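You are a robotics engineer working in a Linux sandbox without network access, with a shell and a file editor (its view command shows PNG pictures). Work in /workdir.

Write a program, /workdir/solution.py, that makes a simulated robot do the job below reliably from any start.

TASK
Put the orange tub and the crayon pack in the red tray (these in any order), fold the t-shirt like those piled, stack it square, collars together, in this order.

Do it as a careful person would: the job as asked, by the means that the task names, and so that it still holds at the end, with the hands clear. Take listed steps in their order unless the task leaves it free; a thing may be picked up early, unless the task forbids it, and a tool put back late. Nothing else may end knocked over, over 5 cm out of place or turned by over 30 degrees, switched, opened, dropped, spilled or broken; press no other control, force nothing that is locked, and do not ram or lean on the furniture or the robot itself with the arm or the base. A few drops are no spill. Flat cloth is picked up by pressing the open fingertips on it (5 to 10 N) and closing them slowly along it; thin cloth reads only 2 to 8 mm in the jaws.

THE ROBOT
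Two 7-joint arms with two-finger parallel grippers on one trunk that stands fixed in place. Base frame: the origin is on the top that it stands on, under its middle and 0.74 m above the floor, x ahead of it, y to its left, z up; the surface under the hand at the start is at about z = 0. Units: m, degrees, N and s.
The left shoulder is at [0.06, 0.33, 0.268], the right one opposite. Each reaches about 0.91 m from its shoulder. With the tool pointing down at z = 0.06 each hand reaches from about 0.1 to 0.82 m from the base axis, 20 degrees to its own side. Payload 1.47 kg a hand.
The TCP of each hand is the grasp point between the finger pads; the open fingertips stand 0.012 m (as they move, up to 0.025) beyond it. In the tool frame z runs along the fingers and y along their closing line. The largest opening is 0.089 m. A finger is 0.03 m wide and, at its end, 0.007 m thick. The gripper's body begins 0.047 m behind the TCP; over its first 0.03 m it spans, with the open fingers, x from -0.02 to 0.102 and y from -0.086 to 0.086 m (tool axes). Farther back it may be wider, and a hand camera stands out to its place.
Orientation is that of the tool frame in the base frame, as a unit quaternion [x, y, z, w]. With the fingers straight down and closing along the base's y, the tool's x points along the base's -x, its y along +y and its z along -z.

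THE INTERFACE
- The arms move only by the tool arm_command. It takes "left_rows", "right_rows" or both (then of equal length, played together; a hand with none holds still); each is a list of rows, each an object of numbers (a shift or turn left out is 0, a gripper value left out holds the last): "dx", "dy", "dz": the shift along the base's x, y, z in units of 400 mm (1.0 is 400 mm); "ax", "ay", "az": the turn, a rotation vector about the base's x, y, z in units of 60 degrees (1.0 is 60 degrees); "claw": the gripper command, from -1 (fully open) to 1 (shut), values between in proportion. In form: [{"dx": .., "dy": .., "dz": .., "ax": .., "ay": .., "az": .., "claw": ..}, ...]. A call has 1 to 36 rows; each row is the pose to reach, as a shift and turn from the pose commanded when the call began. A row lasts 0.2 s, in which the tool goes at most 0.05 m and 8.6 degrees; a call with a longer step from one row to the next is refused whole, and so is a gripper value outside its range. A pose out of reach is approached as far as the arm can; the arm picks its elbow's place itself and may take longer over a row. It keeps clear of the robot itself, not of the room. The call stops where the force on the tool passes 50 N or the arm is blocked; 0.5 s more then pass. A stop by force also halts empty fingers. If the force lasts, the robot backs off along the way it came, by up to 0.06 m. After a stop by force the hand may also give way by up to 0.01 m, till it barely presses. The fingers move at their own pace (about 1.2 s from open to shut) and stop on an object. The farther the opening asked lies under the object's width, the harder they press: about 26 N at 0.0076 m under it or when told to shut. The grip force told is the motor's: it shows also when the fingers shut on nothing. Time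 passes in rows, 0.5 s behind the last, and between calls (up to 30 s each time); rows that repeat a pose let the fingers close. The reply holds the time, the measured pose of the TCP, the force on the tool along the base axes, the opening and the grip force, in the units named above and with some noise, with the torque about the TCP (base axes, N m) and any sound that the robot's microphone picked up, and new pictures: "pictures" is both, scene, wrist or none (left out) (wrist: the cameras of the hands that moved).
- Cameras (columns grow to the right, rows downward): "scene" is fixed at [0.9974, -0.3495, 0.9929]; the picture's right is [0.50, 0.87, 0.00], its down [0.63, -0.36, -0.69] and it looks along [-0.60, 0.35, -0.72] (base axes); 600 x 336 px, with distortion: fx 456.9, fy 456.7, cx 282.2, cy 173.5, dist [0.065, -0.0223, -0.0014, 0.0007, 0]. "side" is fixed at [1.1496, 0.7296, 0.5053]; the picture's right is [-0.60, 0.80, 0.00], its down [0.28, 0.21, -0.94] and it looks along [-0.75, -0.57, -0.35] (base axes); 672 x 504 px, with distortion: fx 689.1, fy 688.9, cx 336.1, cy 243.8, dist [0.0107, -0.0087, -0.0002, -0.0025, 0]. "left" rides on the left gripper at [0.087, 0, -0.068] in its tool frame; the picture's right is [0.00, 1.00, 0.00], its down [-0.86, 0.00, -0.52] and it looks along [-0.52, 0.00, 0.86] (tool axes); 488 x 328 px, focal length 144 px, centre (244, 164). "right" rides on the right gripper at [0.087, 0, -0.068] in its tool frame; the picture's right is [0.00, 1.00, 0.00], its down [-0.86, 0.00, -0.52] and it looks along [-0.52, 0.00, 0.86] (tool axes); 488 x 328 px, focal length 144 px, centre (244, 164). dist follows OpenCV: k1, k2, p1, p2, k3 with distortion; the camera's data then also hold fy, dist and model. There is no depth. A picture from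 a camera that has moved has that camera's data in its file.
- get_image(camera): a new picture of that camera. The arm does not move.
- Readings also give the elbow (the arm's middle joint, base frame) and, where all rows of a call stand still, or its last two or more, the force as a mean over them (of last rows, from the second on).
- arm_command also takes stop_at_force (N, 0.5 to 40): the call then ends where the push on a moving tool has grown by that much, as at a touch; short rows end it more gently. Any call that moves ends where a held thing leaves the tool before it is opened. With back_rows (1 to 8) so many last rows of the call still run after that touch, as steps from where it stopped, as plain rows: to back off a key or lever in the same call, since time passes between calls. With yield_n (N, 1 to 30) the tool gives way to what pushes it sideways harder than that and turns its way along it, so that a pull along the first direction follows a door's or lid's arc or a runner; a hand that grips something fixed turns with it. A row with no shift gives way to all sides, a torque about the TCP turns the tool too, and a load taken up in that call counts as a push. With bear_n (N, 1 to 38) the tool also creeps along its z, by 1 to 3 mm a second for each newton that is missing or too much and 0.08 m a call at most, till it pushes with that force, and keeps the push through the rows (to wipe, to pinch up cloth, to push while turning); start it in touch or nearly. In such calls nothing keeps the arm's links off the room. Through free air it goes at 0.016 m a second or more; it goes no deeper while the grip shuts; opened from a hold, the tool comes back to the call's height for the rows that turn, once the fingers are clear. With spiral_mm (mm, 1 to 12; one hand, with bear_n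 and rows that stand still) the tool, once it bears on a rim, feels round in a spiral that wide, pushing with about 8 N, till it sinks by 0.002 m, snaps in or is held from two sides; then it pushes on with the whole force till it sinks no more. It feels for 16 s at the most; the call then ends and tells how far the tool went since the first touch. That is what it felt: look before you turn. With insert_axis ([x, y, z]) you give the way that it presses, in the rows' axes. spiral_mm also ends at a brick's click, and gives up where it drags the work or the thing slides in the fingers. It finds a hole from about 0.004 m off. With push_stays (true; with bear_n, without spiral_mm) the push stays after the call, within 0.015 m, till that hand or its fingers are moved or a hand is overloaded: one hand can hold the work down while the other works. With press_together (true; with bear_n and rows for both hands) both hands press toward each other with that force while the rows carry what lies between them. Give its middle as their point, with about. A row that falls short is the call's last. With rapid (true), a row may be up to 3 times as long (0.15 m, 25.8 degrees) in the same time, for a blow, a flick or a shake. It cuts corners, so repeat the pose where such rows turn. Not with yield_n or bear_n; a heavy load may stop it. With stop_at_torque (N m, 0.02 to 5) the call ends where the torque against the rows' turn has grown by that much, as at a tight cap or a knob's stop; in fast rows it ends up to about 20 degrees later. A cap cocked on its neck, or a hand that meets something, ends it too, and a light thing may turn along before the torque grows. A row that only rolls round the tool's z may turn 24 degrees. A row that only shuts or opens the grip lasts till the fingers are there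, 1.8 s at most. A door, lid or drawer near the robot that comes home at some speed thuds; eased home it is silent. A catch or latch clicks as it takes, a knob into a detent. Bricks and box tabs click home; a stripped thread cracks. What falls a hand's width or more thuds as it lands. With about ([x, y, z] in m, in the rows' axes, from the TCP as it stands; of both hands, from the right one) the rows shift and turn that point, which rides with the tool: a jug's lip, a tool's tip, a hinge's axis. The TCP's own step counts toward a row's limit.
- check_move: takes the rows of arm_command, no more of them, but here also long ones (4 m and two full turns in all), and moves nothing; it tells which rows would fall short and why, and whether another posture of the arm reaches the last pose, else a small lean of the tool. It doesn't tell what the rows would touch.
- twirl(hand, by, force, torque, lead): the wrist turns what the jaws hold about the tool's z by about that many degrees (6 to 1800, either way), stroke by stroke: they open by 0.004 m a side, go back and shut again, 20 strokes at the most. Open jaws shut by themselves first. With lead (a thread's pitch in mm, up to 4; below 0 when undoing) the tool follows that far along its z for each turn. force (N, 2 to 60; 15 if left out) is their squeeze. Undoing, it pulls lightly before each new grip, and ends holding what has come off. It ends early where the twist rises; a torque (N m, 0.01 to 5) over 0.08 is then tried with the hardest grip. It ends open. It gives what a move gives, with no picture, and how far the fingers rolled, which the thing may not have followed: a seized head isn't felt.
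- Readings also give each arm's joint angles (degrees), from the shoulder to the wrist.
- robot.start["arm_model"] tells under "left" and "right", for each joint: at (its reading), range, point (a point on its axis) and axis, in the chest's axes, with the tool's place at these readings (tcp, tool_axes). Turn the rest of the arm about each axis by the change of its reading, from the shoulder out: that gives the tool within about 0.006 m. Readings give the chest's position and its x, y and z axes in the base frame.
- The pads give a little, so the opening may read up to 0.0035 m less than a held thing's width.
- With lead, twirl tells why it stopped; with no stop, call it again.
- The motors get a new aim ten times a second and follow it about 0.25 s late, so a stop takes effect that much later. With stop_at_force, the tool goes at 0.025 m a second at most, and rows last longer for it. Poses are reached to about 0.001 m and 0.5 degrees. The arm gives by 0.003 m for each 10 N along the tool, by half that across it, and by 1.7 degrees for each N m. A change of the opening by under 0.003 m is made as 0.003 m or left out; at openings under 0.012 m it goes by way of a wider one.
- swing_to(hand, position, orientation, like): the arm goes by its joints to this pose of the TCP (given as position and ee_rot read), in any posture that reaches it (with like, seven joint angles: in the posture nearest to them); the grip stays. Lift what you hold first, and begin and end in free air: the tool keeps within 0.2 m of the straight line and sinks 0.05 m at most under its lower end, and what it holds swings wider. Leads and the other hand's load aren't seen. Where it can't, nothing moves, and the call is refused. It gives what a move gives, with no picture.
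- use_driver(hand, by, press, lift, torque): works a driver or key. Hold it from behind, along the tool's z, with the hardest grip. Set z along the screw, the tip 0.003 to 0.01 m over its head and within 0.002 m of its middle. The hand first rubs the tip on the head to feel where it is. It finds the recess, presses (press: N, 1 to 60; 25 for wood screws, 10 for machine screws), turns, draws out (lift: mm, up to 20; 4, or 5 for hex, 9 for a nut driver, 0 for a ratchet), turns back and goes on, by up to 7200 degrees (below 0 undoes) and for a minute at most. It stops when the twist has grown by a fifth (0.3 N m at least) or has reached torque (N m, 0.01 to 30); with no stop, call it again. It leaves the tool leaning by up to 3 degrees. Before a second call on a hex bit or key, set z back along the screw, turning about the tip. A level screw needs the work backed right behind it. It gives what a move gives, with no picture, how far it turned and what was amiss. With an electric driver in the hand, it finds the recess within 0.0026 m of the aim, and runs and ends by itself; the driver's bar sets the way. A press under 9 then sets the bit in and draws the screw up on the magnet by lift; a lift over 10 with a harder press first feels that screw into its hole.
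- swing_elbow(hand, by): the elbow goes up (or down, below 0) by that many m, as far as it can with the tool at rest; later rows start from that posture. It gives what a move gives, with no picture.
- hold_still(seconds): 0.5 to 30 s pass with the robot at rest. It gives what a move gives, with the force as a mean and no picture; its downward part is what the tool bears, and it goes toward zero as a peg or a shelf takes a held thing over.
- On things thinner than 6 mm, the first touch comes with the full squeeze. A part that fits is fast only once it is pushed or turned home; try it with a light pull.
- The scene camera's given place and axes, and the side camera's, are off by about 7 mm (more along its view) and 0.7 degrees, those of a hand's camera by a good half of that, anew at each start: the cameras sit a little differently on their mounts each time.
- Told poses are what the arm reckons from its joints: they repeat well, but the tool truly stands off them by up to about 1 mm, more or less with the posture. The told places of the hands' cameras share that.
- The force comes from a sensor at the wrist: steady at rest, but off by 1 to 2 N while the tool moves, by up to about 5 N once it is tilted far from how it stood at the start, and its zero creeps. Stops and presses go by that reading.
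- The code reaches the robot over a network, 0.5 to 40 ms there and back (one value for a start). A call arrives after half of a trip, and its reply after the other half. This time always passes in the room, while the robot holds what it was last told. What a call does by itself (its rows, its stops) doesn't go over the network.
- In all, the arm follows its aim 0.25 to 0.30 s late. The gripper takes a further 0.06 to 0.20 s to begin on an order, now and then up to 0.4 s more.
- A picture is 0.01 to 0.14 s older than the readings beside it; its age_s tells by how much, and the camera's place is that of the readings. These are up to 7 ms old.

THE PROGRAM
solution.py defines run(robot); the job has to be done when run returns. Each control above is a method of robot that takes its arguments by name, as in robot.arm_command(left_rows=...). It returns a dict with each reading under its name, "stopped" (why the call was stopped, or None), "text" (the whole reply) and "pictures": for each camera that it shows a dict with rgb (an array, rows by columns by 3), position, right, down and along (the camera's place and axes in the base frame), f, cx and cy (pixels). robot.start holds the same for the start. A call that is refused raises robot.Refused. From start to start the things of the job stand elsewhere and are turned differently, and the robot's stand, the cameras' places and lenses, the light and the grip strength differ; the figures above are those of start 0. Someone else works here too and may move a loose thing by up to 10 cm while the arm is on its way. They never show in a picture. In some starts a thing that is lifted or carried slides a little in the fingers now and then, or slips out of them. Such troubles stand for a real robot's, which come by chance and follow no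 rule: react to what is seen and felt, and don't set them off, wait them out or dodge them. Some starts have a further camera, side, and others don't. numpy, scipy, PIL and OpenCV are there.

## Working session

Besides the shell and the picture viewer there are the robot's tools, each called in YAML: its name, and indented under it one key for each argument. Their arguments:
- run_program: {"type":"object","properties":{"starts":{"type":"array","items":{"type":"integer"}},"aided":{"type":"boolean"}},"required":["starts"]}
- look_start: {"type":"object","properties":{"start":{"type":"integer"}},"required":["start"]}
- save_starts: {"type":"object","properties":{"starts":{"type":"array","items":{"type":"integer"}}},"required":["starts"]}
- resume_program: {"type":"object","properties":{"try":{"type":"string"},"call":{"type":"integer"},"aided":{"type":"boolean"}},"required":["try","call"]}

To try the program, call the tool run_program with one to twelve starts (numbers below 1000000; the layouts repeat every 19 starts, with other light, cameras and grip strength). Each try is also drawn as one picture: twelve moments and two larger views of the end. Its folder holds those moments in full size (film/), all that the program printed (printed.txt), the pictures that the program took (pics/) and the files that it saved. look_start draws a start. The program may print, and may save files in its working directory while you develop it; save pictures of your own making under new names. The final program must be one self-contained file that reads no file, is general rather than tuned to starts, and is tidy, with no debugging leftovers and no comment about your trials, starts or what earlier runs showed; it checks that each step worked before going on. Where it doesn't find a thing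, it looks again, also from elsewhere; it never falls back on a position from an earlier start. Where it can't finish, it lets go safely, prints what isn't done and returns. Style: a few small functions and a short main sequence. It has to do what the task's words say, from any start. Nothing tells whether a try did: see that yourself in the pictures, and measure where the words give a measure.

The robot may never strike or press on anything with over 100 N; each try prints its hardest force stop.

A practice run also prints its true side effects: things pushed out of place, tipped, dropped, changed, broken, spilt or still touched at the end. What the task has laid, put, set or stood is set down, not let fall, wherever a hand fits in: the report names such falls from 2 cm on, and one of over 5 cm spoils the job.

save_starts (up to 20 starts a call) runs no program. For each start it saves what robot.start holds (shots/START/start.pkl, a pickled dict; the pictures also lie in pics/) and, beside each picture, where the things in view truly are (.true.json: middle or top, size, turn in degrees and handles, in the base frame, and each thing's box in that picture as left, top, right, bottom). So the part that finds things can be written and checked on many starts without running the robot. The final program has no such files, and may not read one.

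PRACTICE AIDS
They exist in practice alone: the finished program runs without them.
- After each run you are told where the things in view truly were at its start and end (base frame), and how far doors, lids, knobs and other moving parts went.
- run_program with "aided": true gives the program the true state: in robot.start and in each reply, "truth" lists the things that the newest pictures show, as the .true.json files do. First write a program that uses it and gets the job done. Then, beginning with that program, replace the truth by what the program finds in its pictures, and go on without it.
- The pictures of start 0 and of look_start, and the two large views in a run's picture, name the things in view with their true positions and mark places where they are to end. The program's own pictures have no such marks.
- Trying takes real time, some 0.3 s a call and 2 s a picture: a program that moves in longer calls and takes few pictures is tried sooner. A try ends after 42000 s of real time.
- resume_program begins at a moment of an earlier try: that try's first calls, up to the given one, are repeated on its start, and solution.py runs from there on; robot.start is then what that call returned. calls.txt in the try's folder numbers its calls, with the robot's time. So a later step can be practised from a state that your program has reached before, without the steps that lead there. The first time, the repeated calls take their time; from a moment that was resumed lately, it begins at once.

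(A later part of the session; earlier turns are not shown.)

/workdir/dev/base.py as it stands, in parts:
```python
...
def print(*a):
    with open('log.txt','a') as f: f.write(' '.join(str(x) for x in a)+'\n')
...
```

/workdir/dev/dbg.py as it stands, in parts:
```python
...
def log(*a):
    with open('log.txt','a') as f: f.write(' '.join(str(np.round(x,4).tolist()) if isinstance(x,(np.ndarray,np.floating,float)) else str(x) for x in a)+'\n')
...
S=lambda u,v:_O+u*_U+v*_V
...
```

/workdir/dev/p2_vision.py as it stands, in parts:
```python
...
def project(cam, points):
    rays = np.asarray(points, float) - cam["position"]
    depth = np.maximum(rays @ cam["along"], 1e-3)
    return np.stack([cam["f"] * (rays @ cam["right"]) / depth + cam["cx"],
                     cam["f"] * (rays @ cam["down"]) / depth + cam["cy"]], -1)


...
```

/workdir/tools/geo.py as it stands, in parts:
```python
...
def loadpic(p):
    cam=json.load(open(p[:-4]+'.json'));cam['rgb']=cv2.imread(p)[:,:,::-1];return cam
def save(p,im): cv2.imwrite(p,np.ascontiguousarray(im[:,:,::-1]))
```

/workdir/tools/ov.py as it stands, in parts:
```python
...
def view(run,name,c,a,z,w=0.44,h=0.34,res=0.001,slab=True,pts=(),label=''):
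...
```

```bash
cd /workdir; cat > tools/res.py <<'E'
import sys,os; sys.path.insert(0,'/workdir/tools'); from ov import *
# res.py RUN : per start: ortho after lay-down, ortho at home, side crop after lay-down
tiles=[]
for run in sorted(glob.glob(f'/workdir/runs/{sys.argv[1]}_*'),key=lambda d:int(d.split('start')[-1])):
    L=open(run+'/log.txt').read(); lefts=[os.path.basename(f)[:-4] for f in sorted(glob.glob(run+'/c*_left.png'))]
    m=re.search(r'WORK \[(.*?), (.*?)\] (\S+)',L); 
    if not m: print(run,'no work'); continue
    c=np.array([float(m[1]),float(m[2])]); a=float(m[3]); n=int(re.findall(r'^\[(\d+)\]',L[:m.start()],re.M)[-1])
    after=[x for x in lefts if int(x[1:4])>n]; ims=[]
    blank=np.zeros((300,300,3),np.uint8)
    ims.append(view(run,after[0],c,a,0.055,0.3,0.3) if after else blank)
    m=re.search(r'HOME \[(.*?), (.*?)\] (\S+)',L)
    ims.append(view(run,after[-1],np.array([float(m[1]),float(m[2])]),float(m[3]),0.055,0.3,0.3) if m else blank)
    f=[f for f in sorted(glob.glob(run+'/c*_side.png'))+sorted(glob.glob(run+'/c*_scene.png')) if after and int(os.path.basename(f)[1:4])>int(after[0][1:4])]
    if f:
        cam=loadpic(f[0]); q=project(cam,[*c,0.04]).astype(int); r=int(0.15*cam['f']/np.linalg.norm(np.array(cam['position'])-[*c,0.04]))
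        im=cv2.copyMakeBorder(np.ascontiguousarray(cam['rgb']),300,300,300,300,0); q+=300
        im=cv2.resize(im[q[1]-r:q[1]+r,q[0]-r:q[0]+r],(300,300),interpolation=cv2.INTER_CUBIC); ims.append(np.clip(im*(200/np.percentile(im.max(2),90)),0,255).astype(np.uint8))
    else: ims.append(blank)
    tiles.append(np.hstack(ims))
if len(tiles)%2: tiles.append(np.zeros_like(tiles[0]))
save('/workdir/out/a.png',np.vstack([np.hstack(tiles[i:i+2]) for i in range(0,len(tiles),2)]))
E
python3 tools/res.py 017; grep -E "RETRY|TROUBLE|after1" runs/017_start*/log.txt | sed 's/np.float64//g' | cut -c9-200
```

```text
_start0/log.txt:after1 135.2254 [-0.3394, -0.0456] 0.3413 [(0.199), (0.213), (0.226), (0.214), (0.225), (0.212), (0.204)]
_start1/log.txt:RETRY ['right']
_start1/log.txt:after1 135.2035 [-0.3366, -0.0438] 0.3263 [(0.195), (0.214), (0.225), (0.213), (0.226), (0.208), (0.193)]
_start13/log.txt:after1 134.3166 [-0.336, -0.0383] 0.3341 [(0.2), (0.21), (0.222), (0.213), (0.225), (0.21), (0.203)]
_start3/log.txt:after1 134.5901 [-0.3428, -0.0454] 0.3378 [(0.197), (0.209), (0.226), (0.212), (0.225), (0.211), (0.202)]
_start4/log.txt:after1 134.663 [-0.3374, -0.0384] 0.3321 [(0.197), (0.205), (0.22), (0.209), (0.218), (0.203), (0.196)]
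_start6/log.txt:after1 135.2618 [-0.3375, -0.0387] 0.3313 [(0.194), (0.201), (0.213), (0.209), (0.216), (0.206), (0.193)]
_start7/log.txt:after1 134.877 [-0.3344, -0.0464] 0.3241 [(0.198), (0.203), (0.218), (0.206), (0.214), (0.197), (0.195)]
_start7/log.txt:RETRY ['right']
_start9/log.txt:after1 134.689 [-0.3417, -0.0341] 0.3221 [(0.181), (0.2), (0.207), (0.205), (0.215), (0.199), (0.19)]
```

View /workdir/out/a.png

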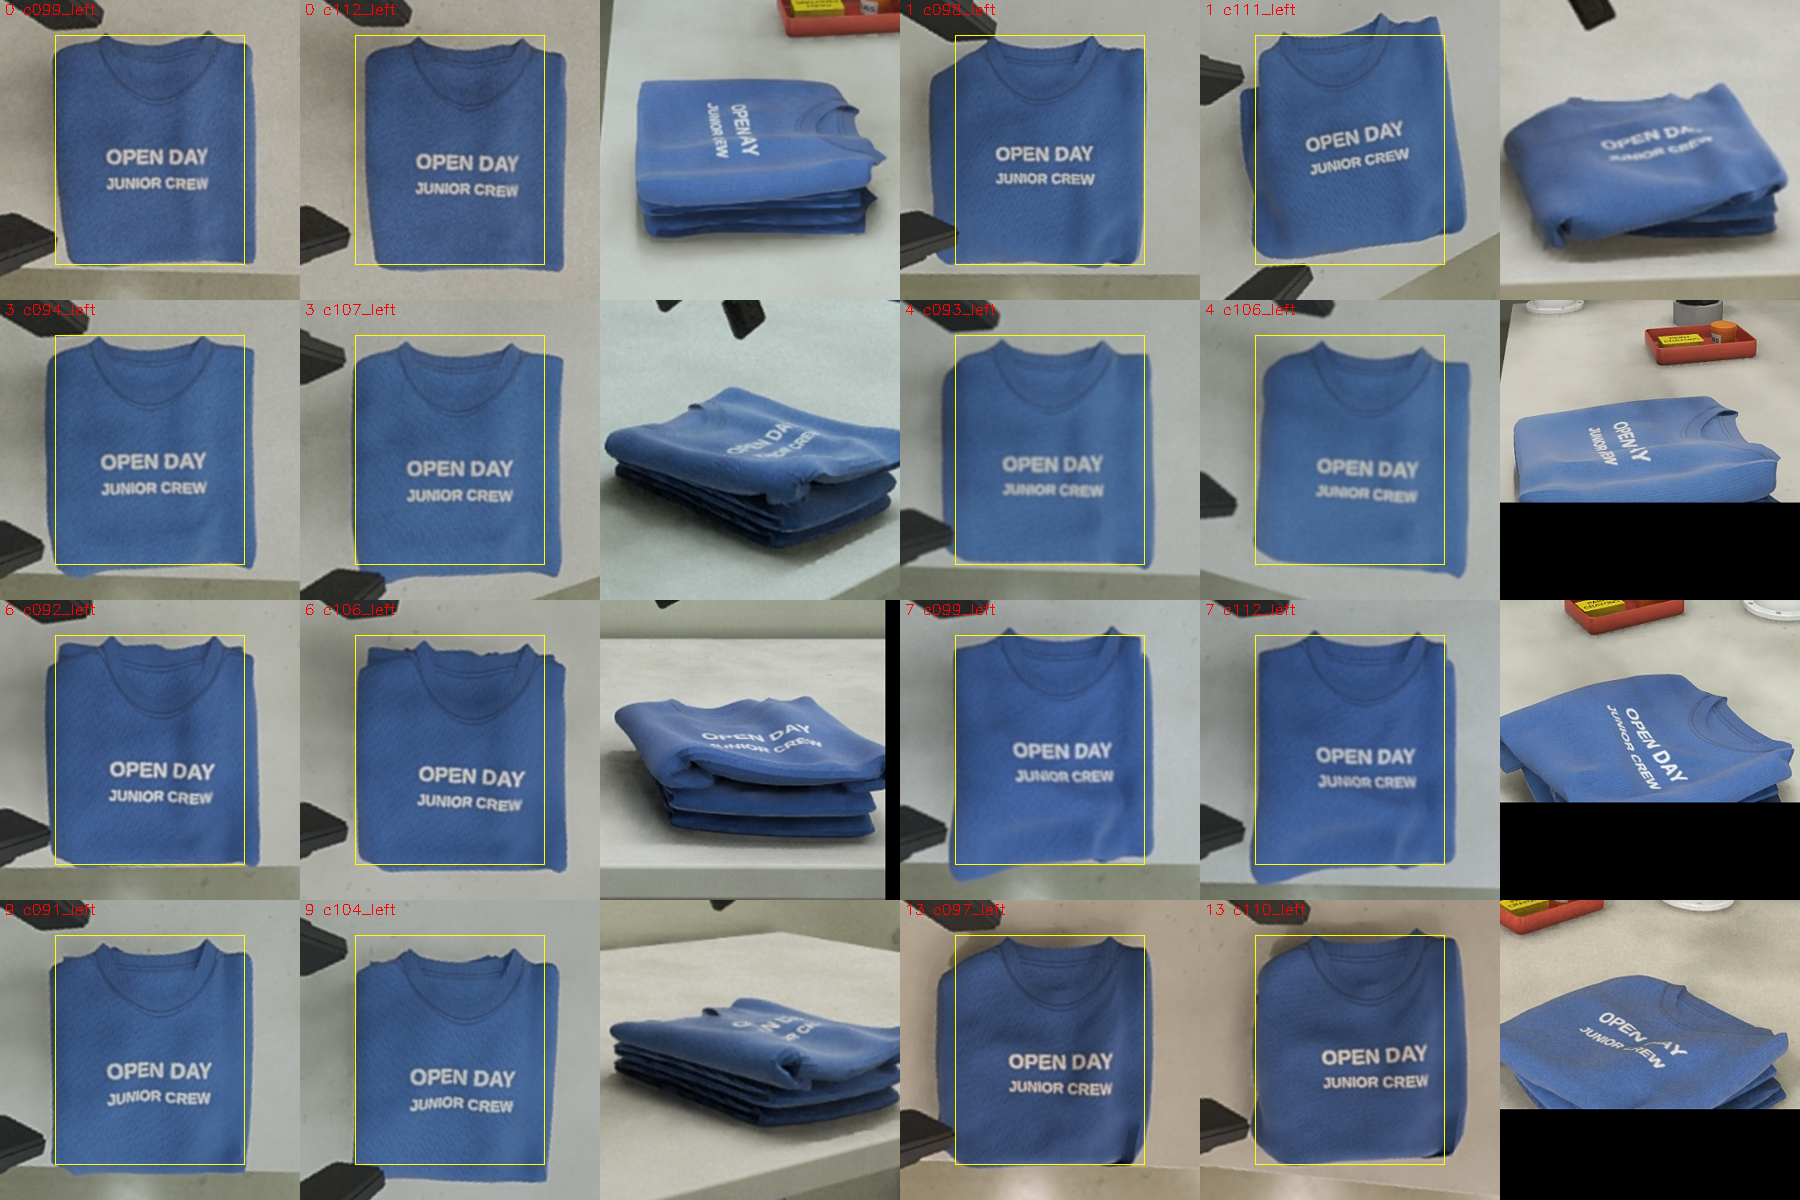

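```bash
cd /workdir; cat > tools/pin.py <<'E'
import sys,re,glob
# lines around every closing call
for d in sorted(glob.glob(f'/workdir/runs/{sys.argv[1]}_*'),key=lambda d:int(d.split('start')[-1])):
    if len(sys.argv)>2 and d.split('start')[-1] not in sys.argv[2:]: continue
    out=[];prev={'L':1,'R':1};pl=None
    for l in open(d+'/log.txt'):
        if l.startswith(('RETRY','TROUBLE')): out.append(l.strip()[:80])
        hs=re.findall(r'([LR]) uv\[(.*?), (.*?)\] z(\S+) F\[.*?, .*?, (.*?)\] op(\S+) g(\S+)',l)
        if any(float(h[5])<0.012 and prev[h[0]]>=0.012 for h in hs):
            out.append(l.split()[0]+' '+' '.join(f"{h[0]} z{float(h[3])*1e3:.0f} F{pf.get(h[0])}>{h[4]} op{float(h[5])*1e3:.1f} g{float(h[6]):.0f}" for h in hs))
        for h in hs: prev[h[0]]=float(h[5]); pf=dict(globals().get('pf',{}),**{h[0]:h[4]})
    print(d.split('start')[-1],' | '.join(out))
E
python3 tools/pin.py 017; sed -n '/WORK/,$p' runs/017_start7/log.txt | head -14 | sed -E 's/, /,/g; s/eL.*\] //; s/t=[0-9.]+ [0-9]+s//' | cut -c1-200; grep -h -B3 "held thing" runs/017_start{13,3,4}/log.txt | sed -E 's/, /,/g; s/eL.*\] //' | cut -c1-100; grep -o "eL\[[^]]*\]" runs/017_start*/log.txt | sed 's/.*, //; s/\]//' | sort -n | tail -2; python3 - <<'E'
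import sys; sys.path.insert(0,'/workdir/tools'); from ov import *
rows=[]
for s in (7,13,0,9):
    fs=sorted(glob.glob(f'/workdir/runs/017_start{s}/c*_side.png'))[:3] or sorted(glob.glob(f'/workdir/runs/017_start{s}/c*_scene.png'))[:3]
    fs2=sorted(glob.glob(f'/workdir/runs/017_start{s}/c*_scene.png'))[:3]
    ims=[]
    for f,p in list(zip(fs,((0.06,0.1,0.2),(-0.1,0.1,0.12),(-0.06,0.1,0.12))))+list(zip(fs2,((0.06,0.1,0.2),(-0.1,0.1,0.12),(-0.06,0.1,0.12)))):
        cam=loadpic(f); P=[*S(p[0],p[1]),p[2]]; q=project(cam,P).astype(int)+400; r=int(0.2*cam['f']/np.linalg.norm(np.array(cam['position'])-P))
        im=cv2.copyMakeBorder(np.ascontiguousarray(cam['rgb']),400,400,400,400,0); ims.append(cv2.resize(im[q[1]-r:q[1]+r,q[0]-r:q[0]+r],(300,300)))
    rows.append(np.hstack(ims))
save('/workdir/out/a.png',np.vstack(rows))
E
```

```text
0 [52] L z27 F5.6>6.9 op4.0 g26 R z27 F5.2>7.5 op4.0 g26 | [82] L z32 F5.1>5.2 op4.4 g26 R z31 F4.3>7.6 op6.4 g19
1 [44] L z28 F5.0>6.0 op6.0 g3 R z28 F5.2>7.1 op2.1 g27 | RETRY ['right'] | [49] R z28 F4.2>7.4 op3.7 g27 | [81] L z30 F6.3>12.4 op6.0 g12 R z31 F4.3>7.0 op4.8 g27
3 [45] L z28 F6.5>6.8 op3.6 g28 R z27 F5.6>7.0 op4.9 g4 | [77] L z31 F4.1>7.0 op6.8 g19 R z30 F3.8>6.8 op6.8 g24
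4 [45] L z27 F4.4>7.0 op4.8 g8 R z27 F5.2>6.1 op3.8 g28 | [76] L z30 F9.3>7.5 op6.1 g28 R z32 F4.0>7.9 op6.1 g28
6 [45] L z27 F5.1>8.0 op4.6 g27 R z27 F5.3>6.5 op4.6 g16 | [75] L z30 F5.1>8.9 op6.3 g13 R z31 F4.8>7.3 op5.9 g15
7 [45] L z27 F4.1>7.8 op4.2 g25 R z26 F5.8>7.0 op4.9 g5 | [76] L z31 F4.7>9.7 op3.4 g25 R z29 F5.5>6.7 op2.3 g24 | RETRY ['right'] | [82] R z30 F5.1>7.0 op6.5 g13
9 [44] L z28 F4.7>6.6 op4.3 g18 R z27 F5.2>5.9 op3.2 g9 | [74] L z31 F7.6>5.2 op4.3 g28 R z31 F4.4>7.4 op6.8 g21
13 [50] L z28 F4.3>7.0 op4.0 g22 R z27 F4.9>6.7 op4.8 g14 | [80] L z31 F4.2>10.4 op4.8 g21 R z30 F4.3>7.4 op4.4 g22
WORK [0.5557,0.2415] 135.1802
[70]  L uv[-0.243,0.138] z0.1299 F[0.2,-0.1,0.1] op0.0889 g0.0 
[71]  R uv[-0.243,-0.031] z0.1301 F[0.3,0.2,0.0] op0.0323 g0.0  
[72]  L uv[-0.243,0.139] z0.0506 F[0.4,0.2,0.2] op0.0319 g0.1 R uv[-0.244,-0.031] z0.0511 F[0.3,0.3,0.0] op0.0323 g0.1 
[73]  L uv[-0.243,0.138] z0.0313 F[-0.2,0.5,4.7] op0.0323 g0.9 R uv[-0.243,-0.031] z0.0311 F[0.0,0.5,0.6] op0.0323 g0.1 
[74]  R uv[-0.243,-0.031] z0.0295 F[0.0,-0.4,3.4] op0.0323 g0.1  
[75]  R uv[-0.243,-0.031] z0.0294 F[-0.4,-1.0,5.5] op0.0323 g0.6  
[76]  L uv[-0.243,0.136] z0.0309 F[-0.3,1.7,9.7] op0.0034 g24.8 R uv[-0.243,-0.03] z0.0291 F[-0.6,-0.7,6.7] op0.0023 g24.4 
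RETRY ['right']
[77]  R uv[-0.243,-0.03] z0.0293 F[0.7,0.3,1.8] op0.038 g0.0  
[78]  R uv[-0.245,-0.03] z0.038 F[0.2,0.3,0.0] op0.0384 g0.1  
[79]  R uv[-0.243,-0.031] z0.0309 F[0.5,0.5,0.4] op0.0384 g0.1  
[80]  R uv[-0.243,-0.031] z0.0292 F[0.4,-0.3,2.6] op0.0384 g0.1  
[81]  R uv[-0.243,-0.031] z0.0288 F[-0.1,0.1,5.1] op0.0384 g0.8  
[61] t=90.0 7s L uv[0.355,0.121] z0.0613 F[-0.1,-0.5,0.0] op0.0801 g0.0 stopped in row 4 (left hand)
[62] t=91.4 9s L uv[0.356,0.12] z0.059 F[-1.4,-0.9,3.9] op0.0801 g0.4 
[63] t=95.8 36s L uv[0.005,0.096] z0.0534 F[7.9,6.6,28.2] op0.0832 g11.3 
[64] t=96.9 8s L uv[-0.005,0.102] z0.0846 F[-0.4,-0.7,0.8] op0.0781 g0.1 stopped in row 3 (left hand
--
[58] t=90.9 17s L uv[0.259,0.135] z0.0568 F[3.1,3.7,14.7] op0.0808 g6.1 
[59] t=93.1 15s L uv[0.119,0.117] z0.0552 F[5.2,4.8,21.5] op0.0821 g8.2 
[60] t=95.5 17s L uv[-0.014,0.099] z0.0546 F[7.0,7.7,25.8] op0.0821 g12.3 
[61] t=96.5 7s L uv[-0.023,0.105] z0.098 F[0.0,0.2,0.1] op0.0788 g0.0 stopped in row 3 (left hand): 
--
[57] t=98.0 8s L uv[0.375,0.15] z0.0583 F[-0.8,-0.6,2.5] op0.08 g0.9 
[58] t=101.2 16s L uv[0.197,0.123] z0.0539 F[4.3,4.9,18.5] op0.0819 g7.8 
[59] t=103.9 19s L uv[-0.013,0.104] z0.053 F[5.6,6.6,22.5] op0.0829 g10.3 
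[60] t=105.0 6s L uv[-0.021,0.109] z0.0962 F[0.0,-0.1,-0.2] op0.0787 g0.0 stopped in row 3 (left han
0.61
0.65
```

View /workdir/out/a.png

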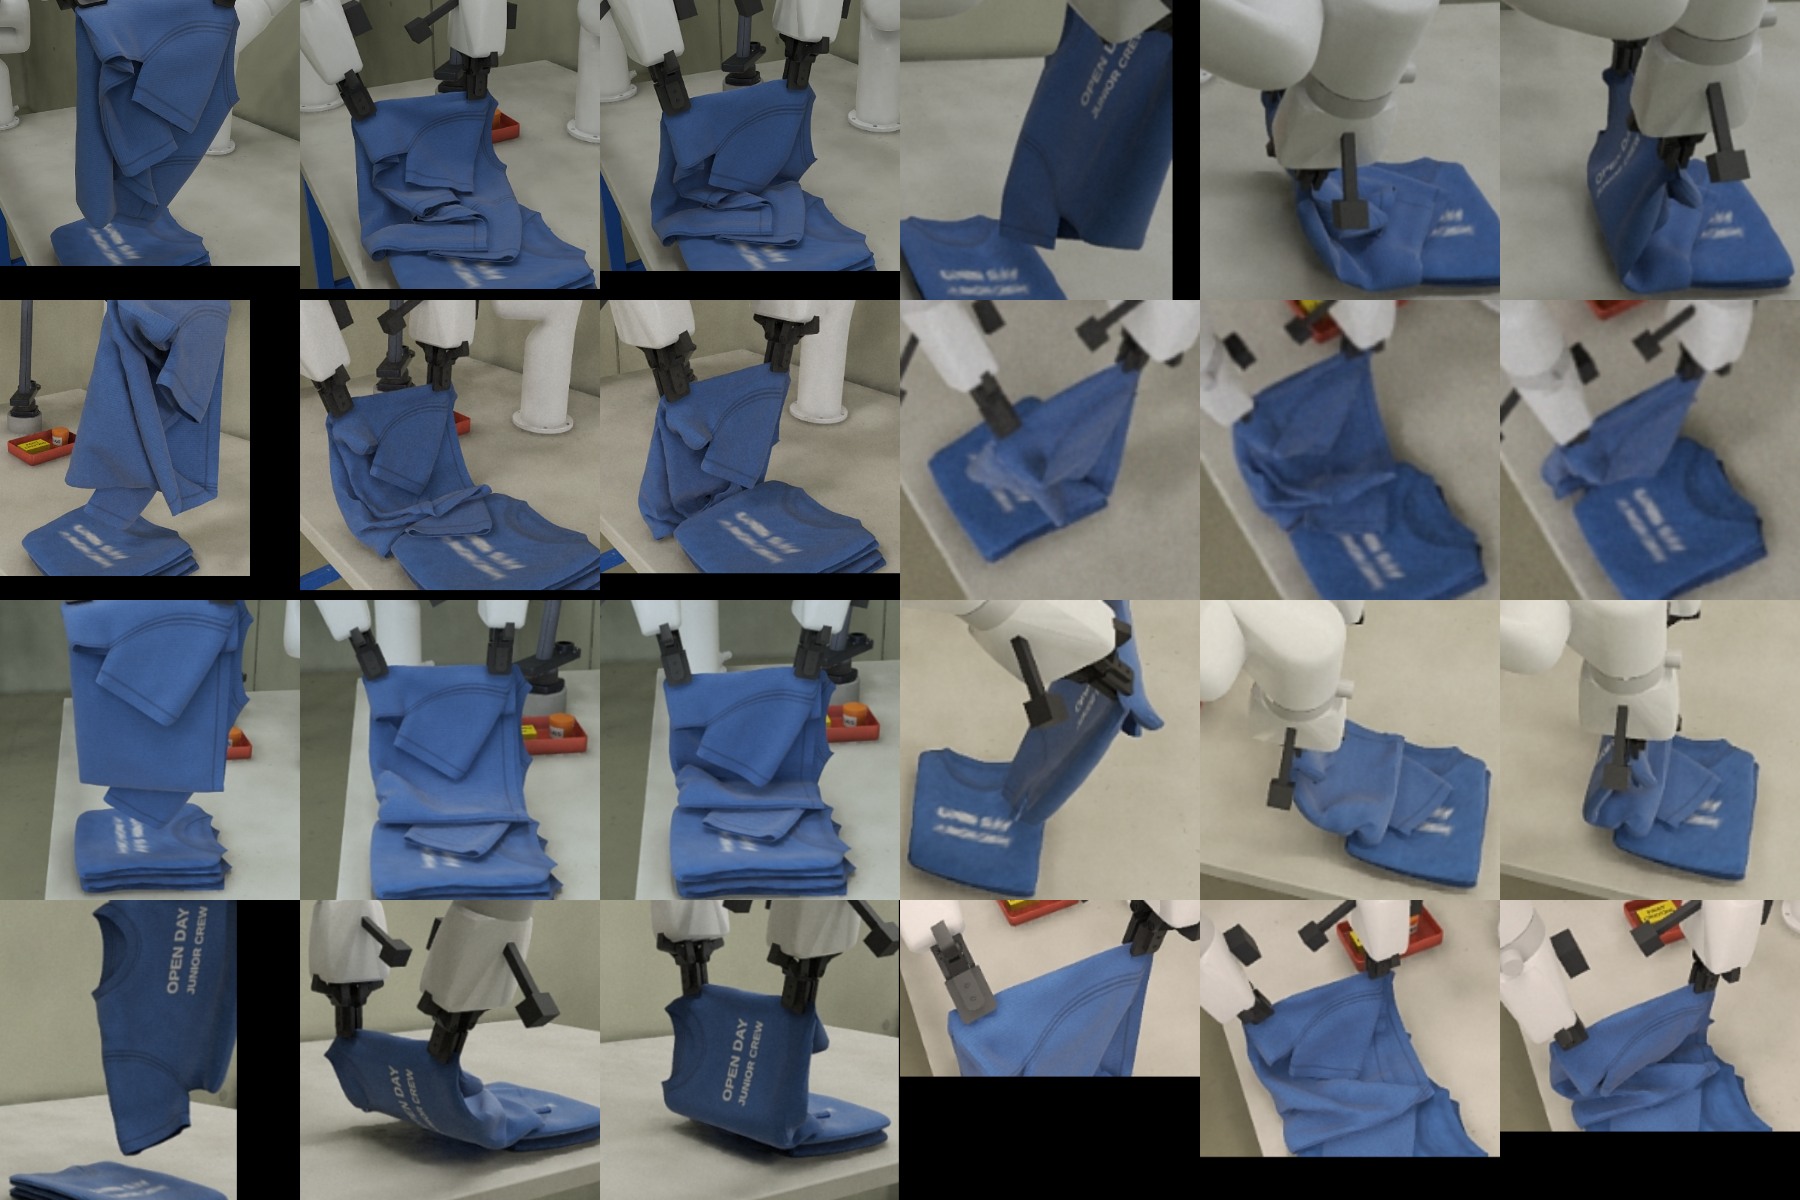

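```bash
cd /workdir; python3 - <<'E'
import glob,re,numpy as np
for d in sorted(glob.glob('runs/01[347]_*'))+sorted(glob.glob('runs/00[1-9]_*')):
    try: L=open(d+'/log.txt').read()
    except: continue
    ev=[];last={}
    for l in L.splitlines():
        m=re.match(r'\s+found (\w+) \(\[(.*?), (.*?)\]',l)
        if m:
            p=np.array([float(m[2]),float(m[3])]); intray=np.linalg.norm(p-[0.156,0.085])<0.07
            if m[1] in last and np.linalg.norm(p-last[m[1]])>0.02 and (m[1]=='tray' or not intray): ev.append(f"{m[1]} moved {np.linalg.norm(p-last[m[1]]):.3f}")
            last[m[1]]=p
        if 'held thing' in l and 'op0.07' not in l and 'op0.08' not in l: ev.append('slip '+l.split()[0]+' '+' '.join(re.findall(r'op\S+',l)))
    if ev: print(d,ev)
E
grep -E "found|^\[" runs/017_start0/log.txt | sed -n '8,24p' | cut -c1-110
```

```text
runs/013_start1 ['slip TROUBLE opped']
runs/013_start13 ['slip TROUBLE opped']
runs/013_start3 ['slip TROUBLE opped']
runs/013_start4 ['pack moved 0.052', 'slip TROUBLE opped']
runs/013_start6 ['tub moved 0.059', 'tub moved 0.033', 'slip TROUBLE opped']
runs/013_start7 ['slip TROUBLE opped']
runs/017_start0 ['pack moved 0.062', 'pack moved 0.036']
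runs/017_start13 ['tub moved 0.064']
runs/005_start0 ['pack moved 0.058', 'pack moved 0.029', 'tub moved 0.020']
runs/005_start13 ['tub moved 0.057']
runs/005_start17 ['tub moved 0.028']
runs/005_start9 ['pack moved 0.064', 'pack moved 0.037']
[8] get_image right
   found tub ([0.4759, 0.0142], 0.0, 0.044, 0.002)
   found pack ([0.2311, -0.1146], 90.5, 0.04, 0.001)
   found tray ([0.1509, 0.0859], -44.5, 0.11, 0.002)
[9] t=15.2 4s R uv[-0.204, -0.006] z0.0901 F[0.0, -0.3, 0.0] op0.0888 g0.0  
[10] get_image right
   found tub ([0.4698, 0.0127], 0.0, 0.044, 0.0023)
[11] t=16.3 2s R uv[-0.209, -0.002] z0.0744 F[-0.1, -0.1, 0.2] op0.074 g0.1  
[12] get_image right
   found tub ([0.4702, 0.0127], 0.0, 0.044, 0.0025)
[13] t=18.6 4s R uv[-0.209, -0.003] z0.0336 F[0.0, -0.2, 0.1] op0.074 g0.1  
[14] t=20.5 6s R uv[-0.209, -0.003] z0.0345 F[0.4, -0.3, 2.4] op0.0432 g20.8  
[15] t=21.5 3s R uv[-0.21, -0.002] z0.0831 F[-0.2, -0.2, -0.4] op0.0432 g20.6  
[16] t=24.6 8s R uv[-0.383, 0.32] z0.0846 F[0.2, -0.1, -0.1] op0.0432 g20.0  
[17] t=27.4 10s R uv[-0.383, 0.32] z0.0385 F[-0.2, -0.3, 0.8] op0.0432 g20.9  stopped in row 6 (right hand): t
[18] t=28.6 4s R uv[-0.383, 0.32] z0.0384 F[-0.3, -0.1, 0.0] op0.0596 g0.0  
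[19] t=31.0 5s R uv[-0.352, 0.14] z0.2717 F[0.0, -0.1, 0.1] op0.0888 g0.1  
```

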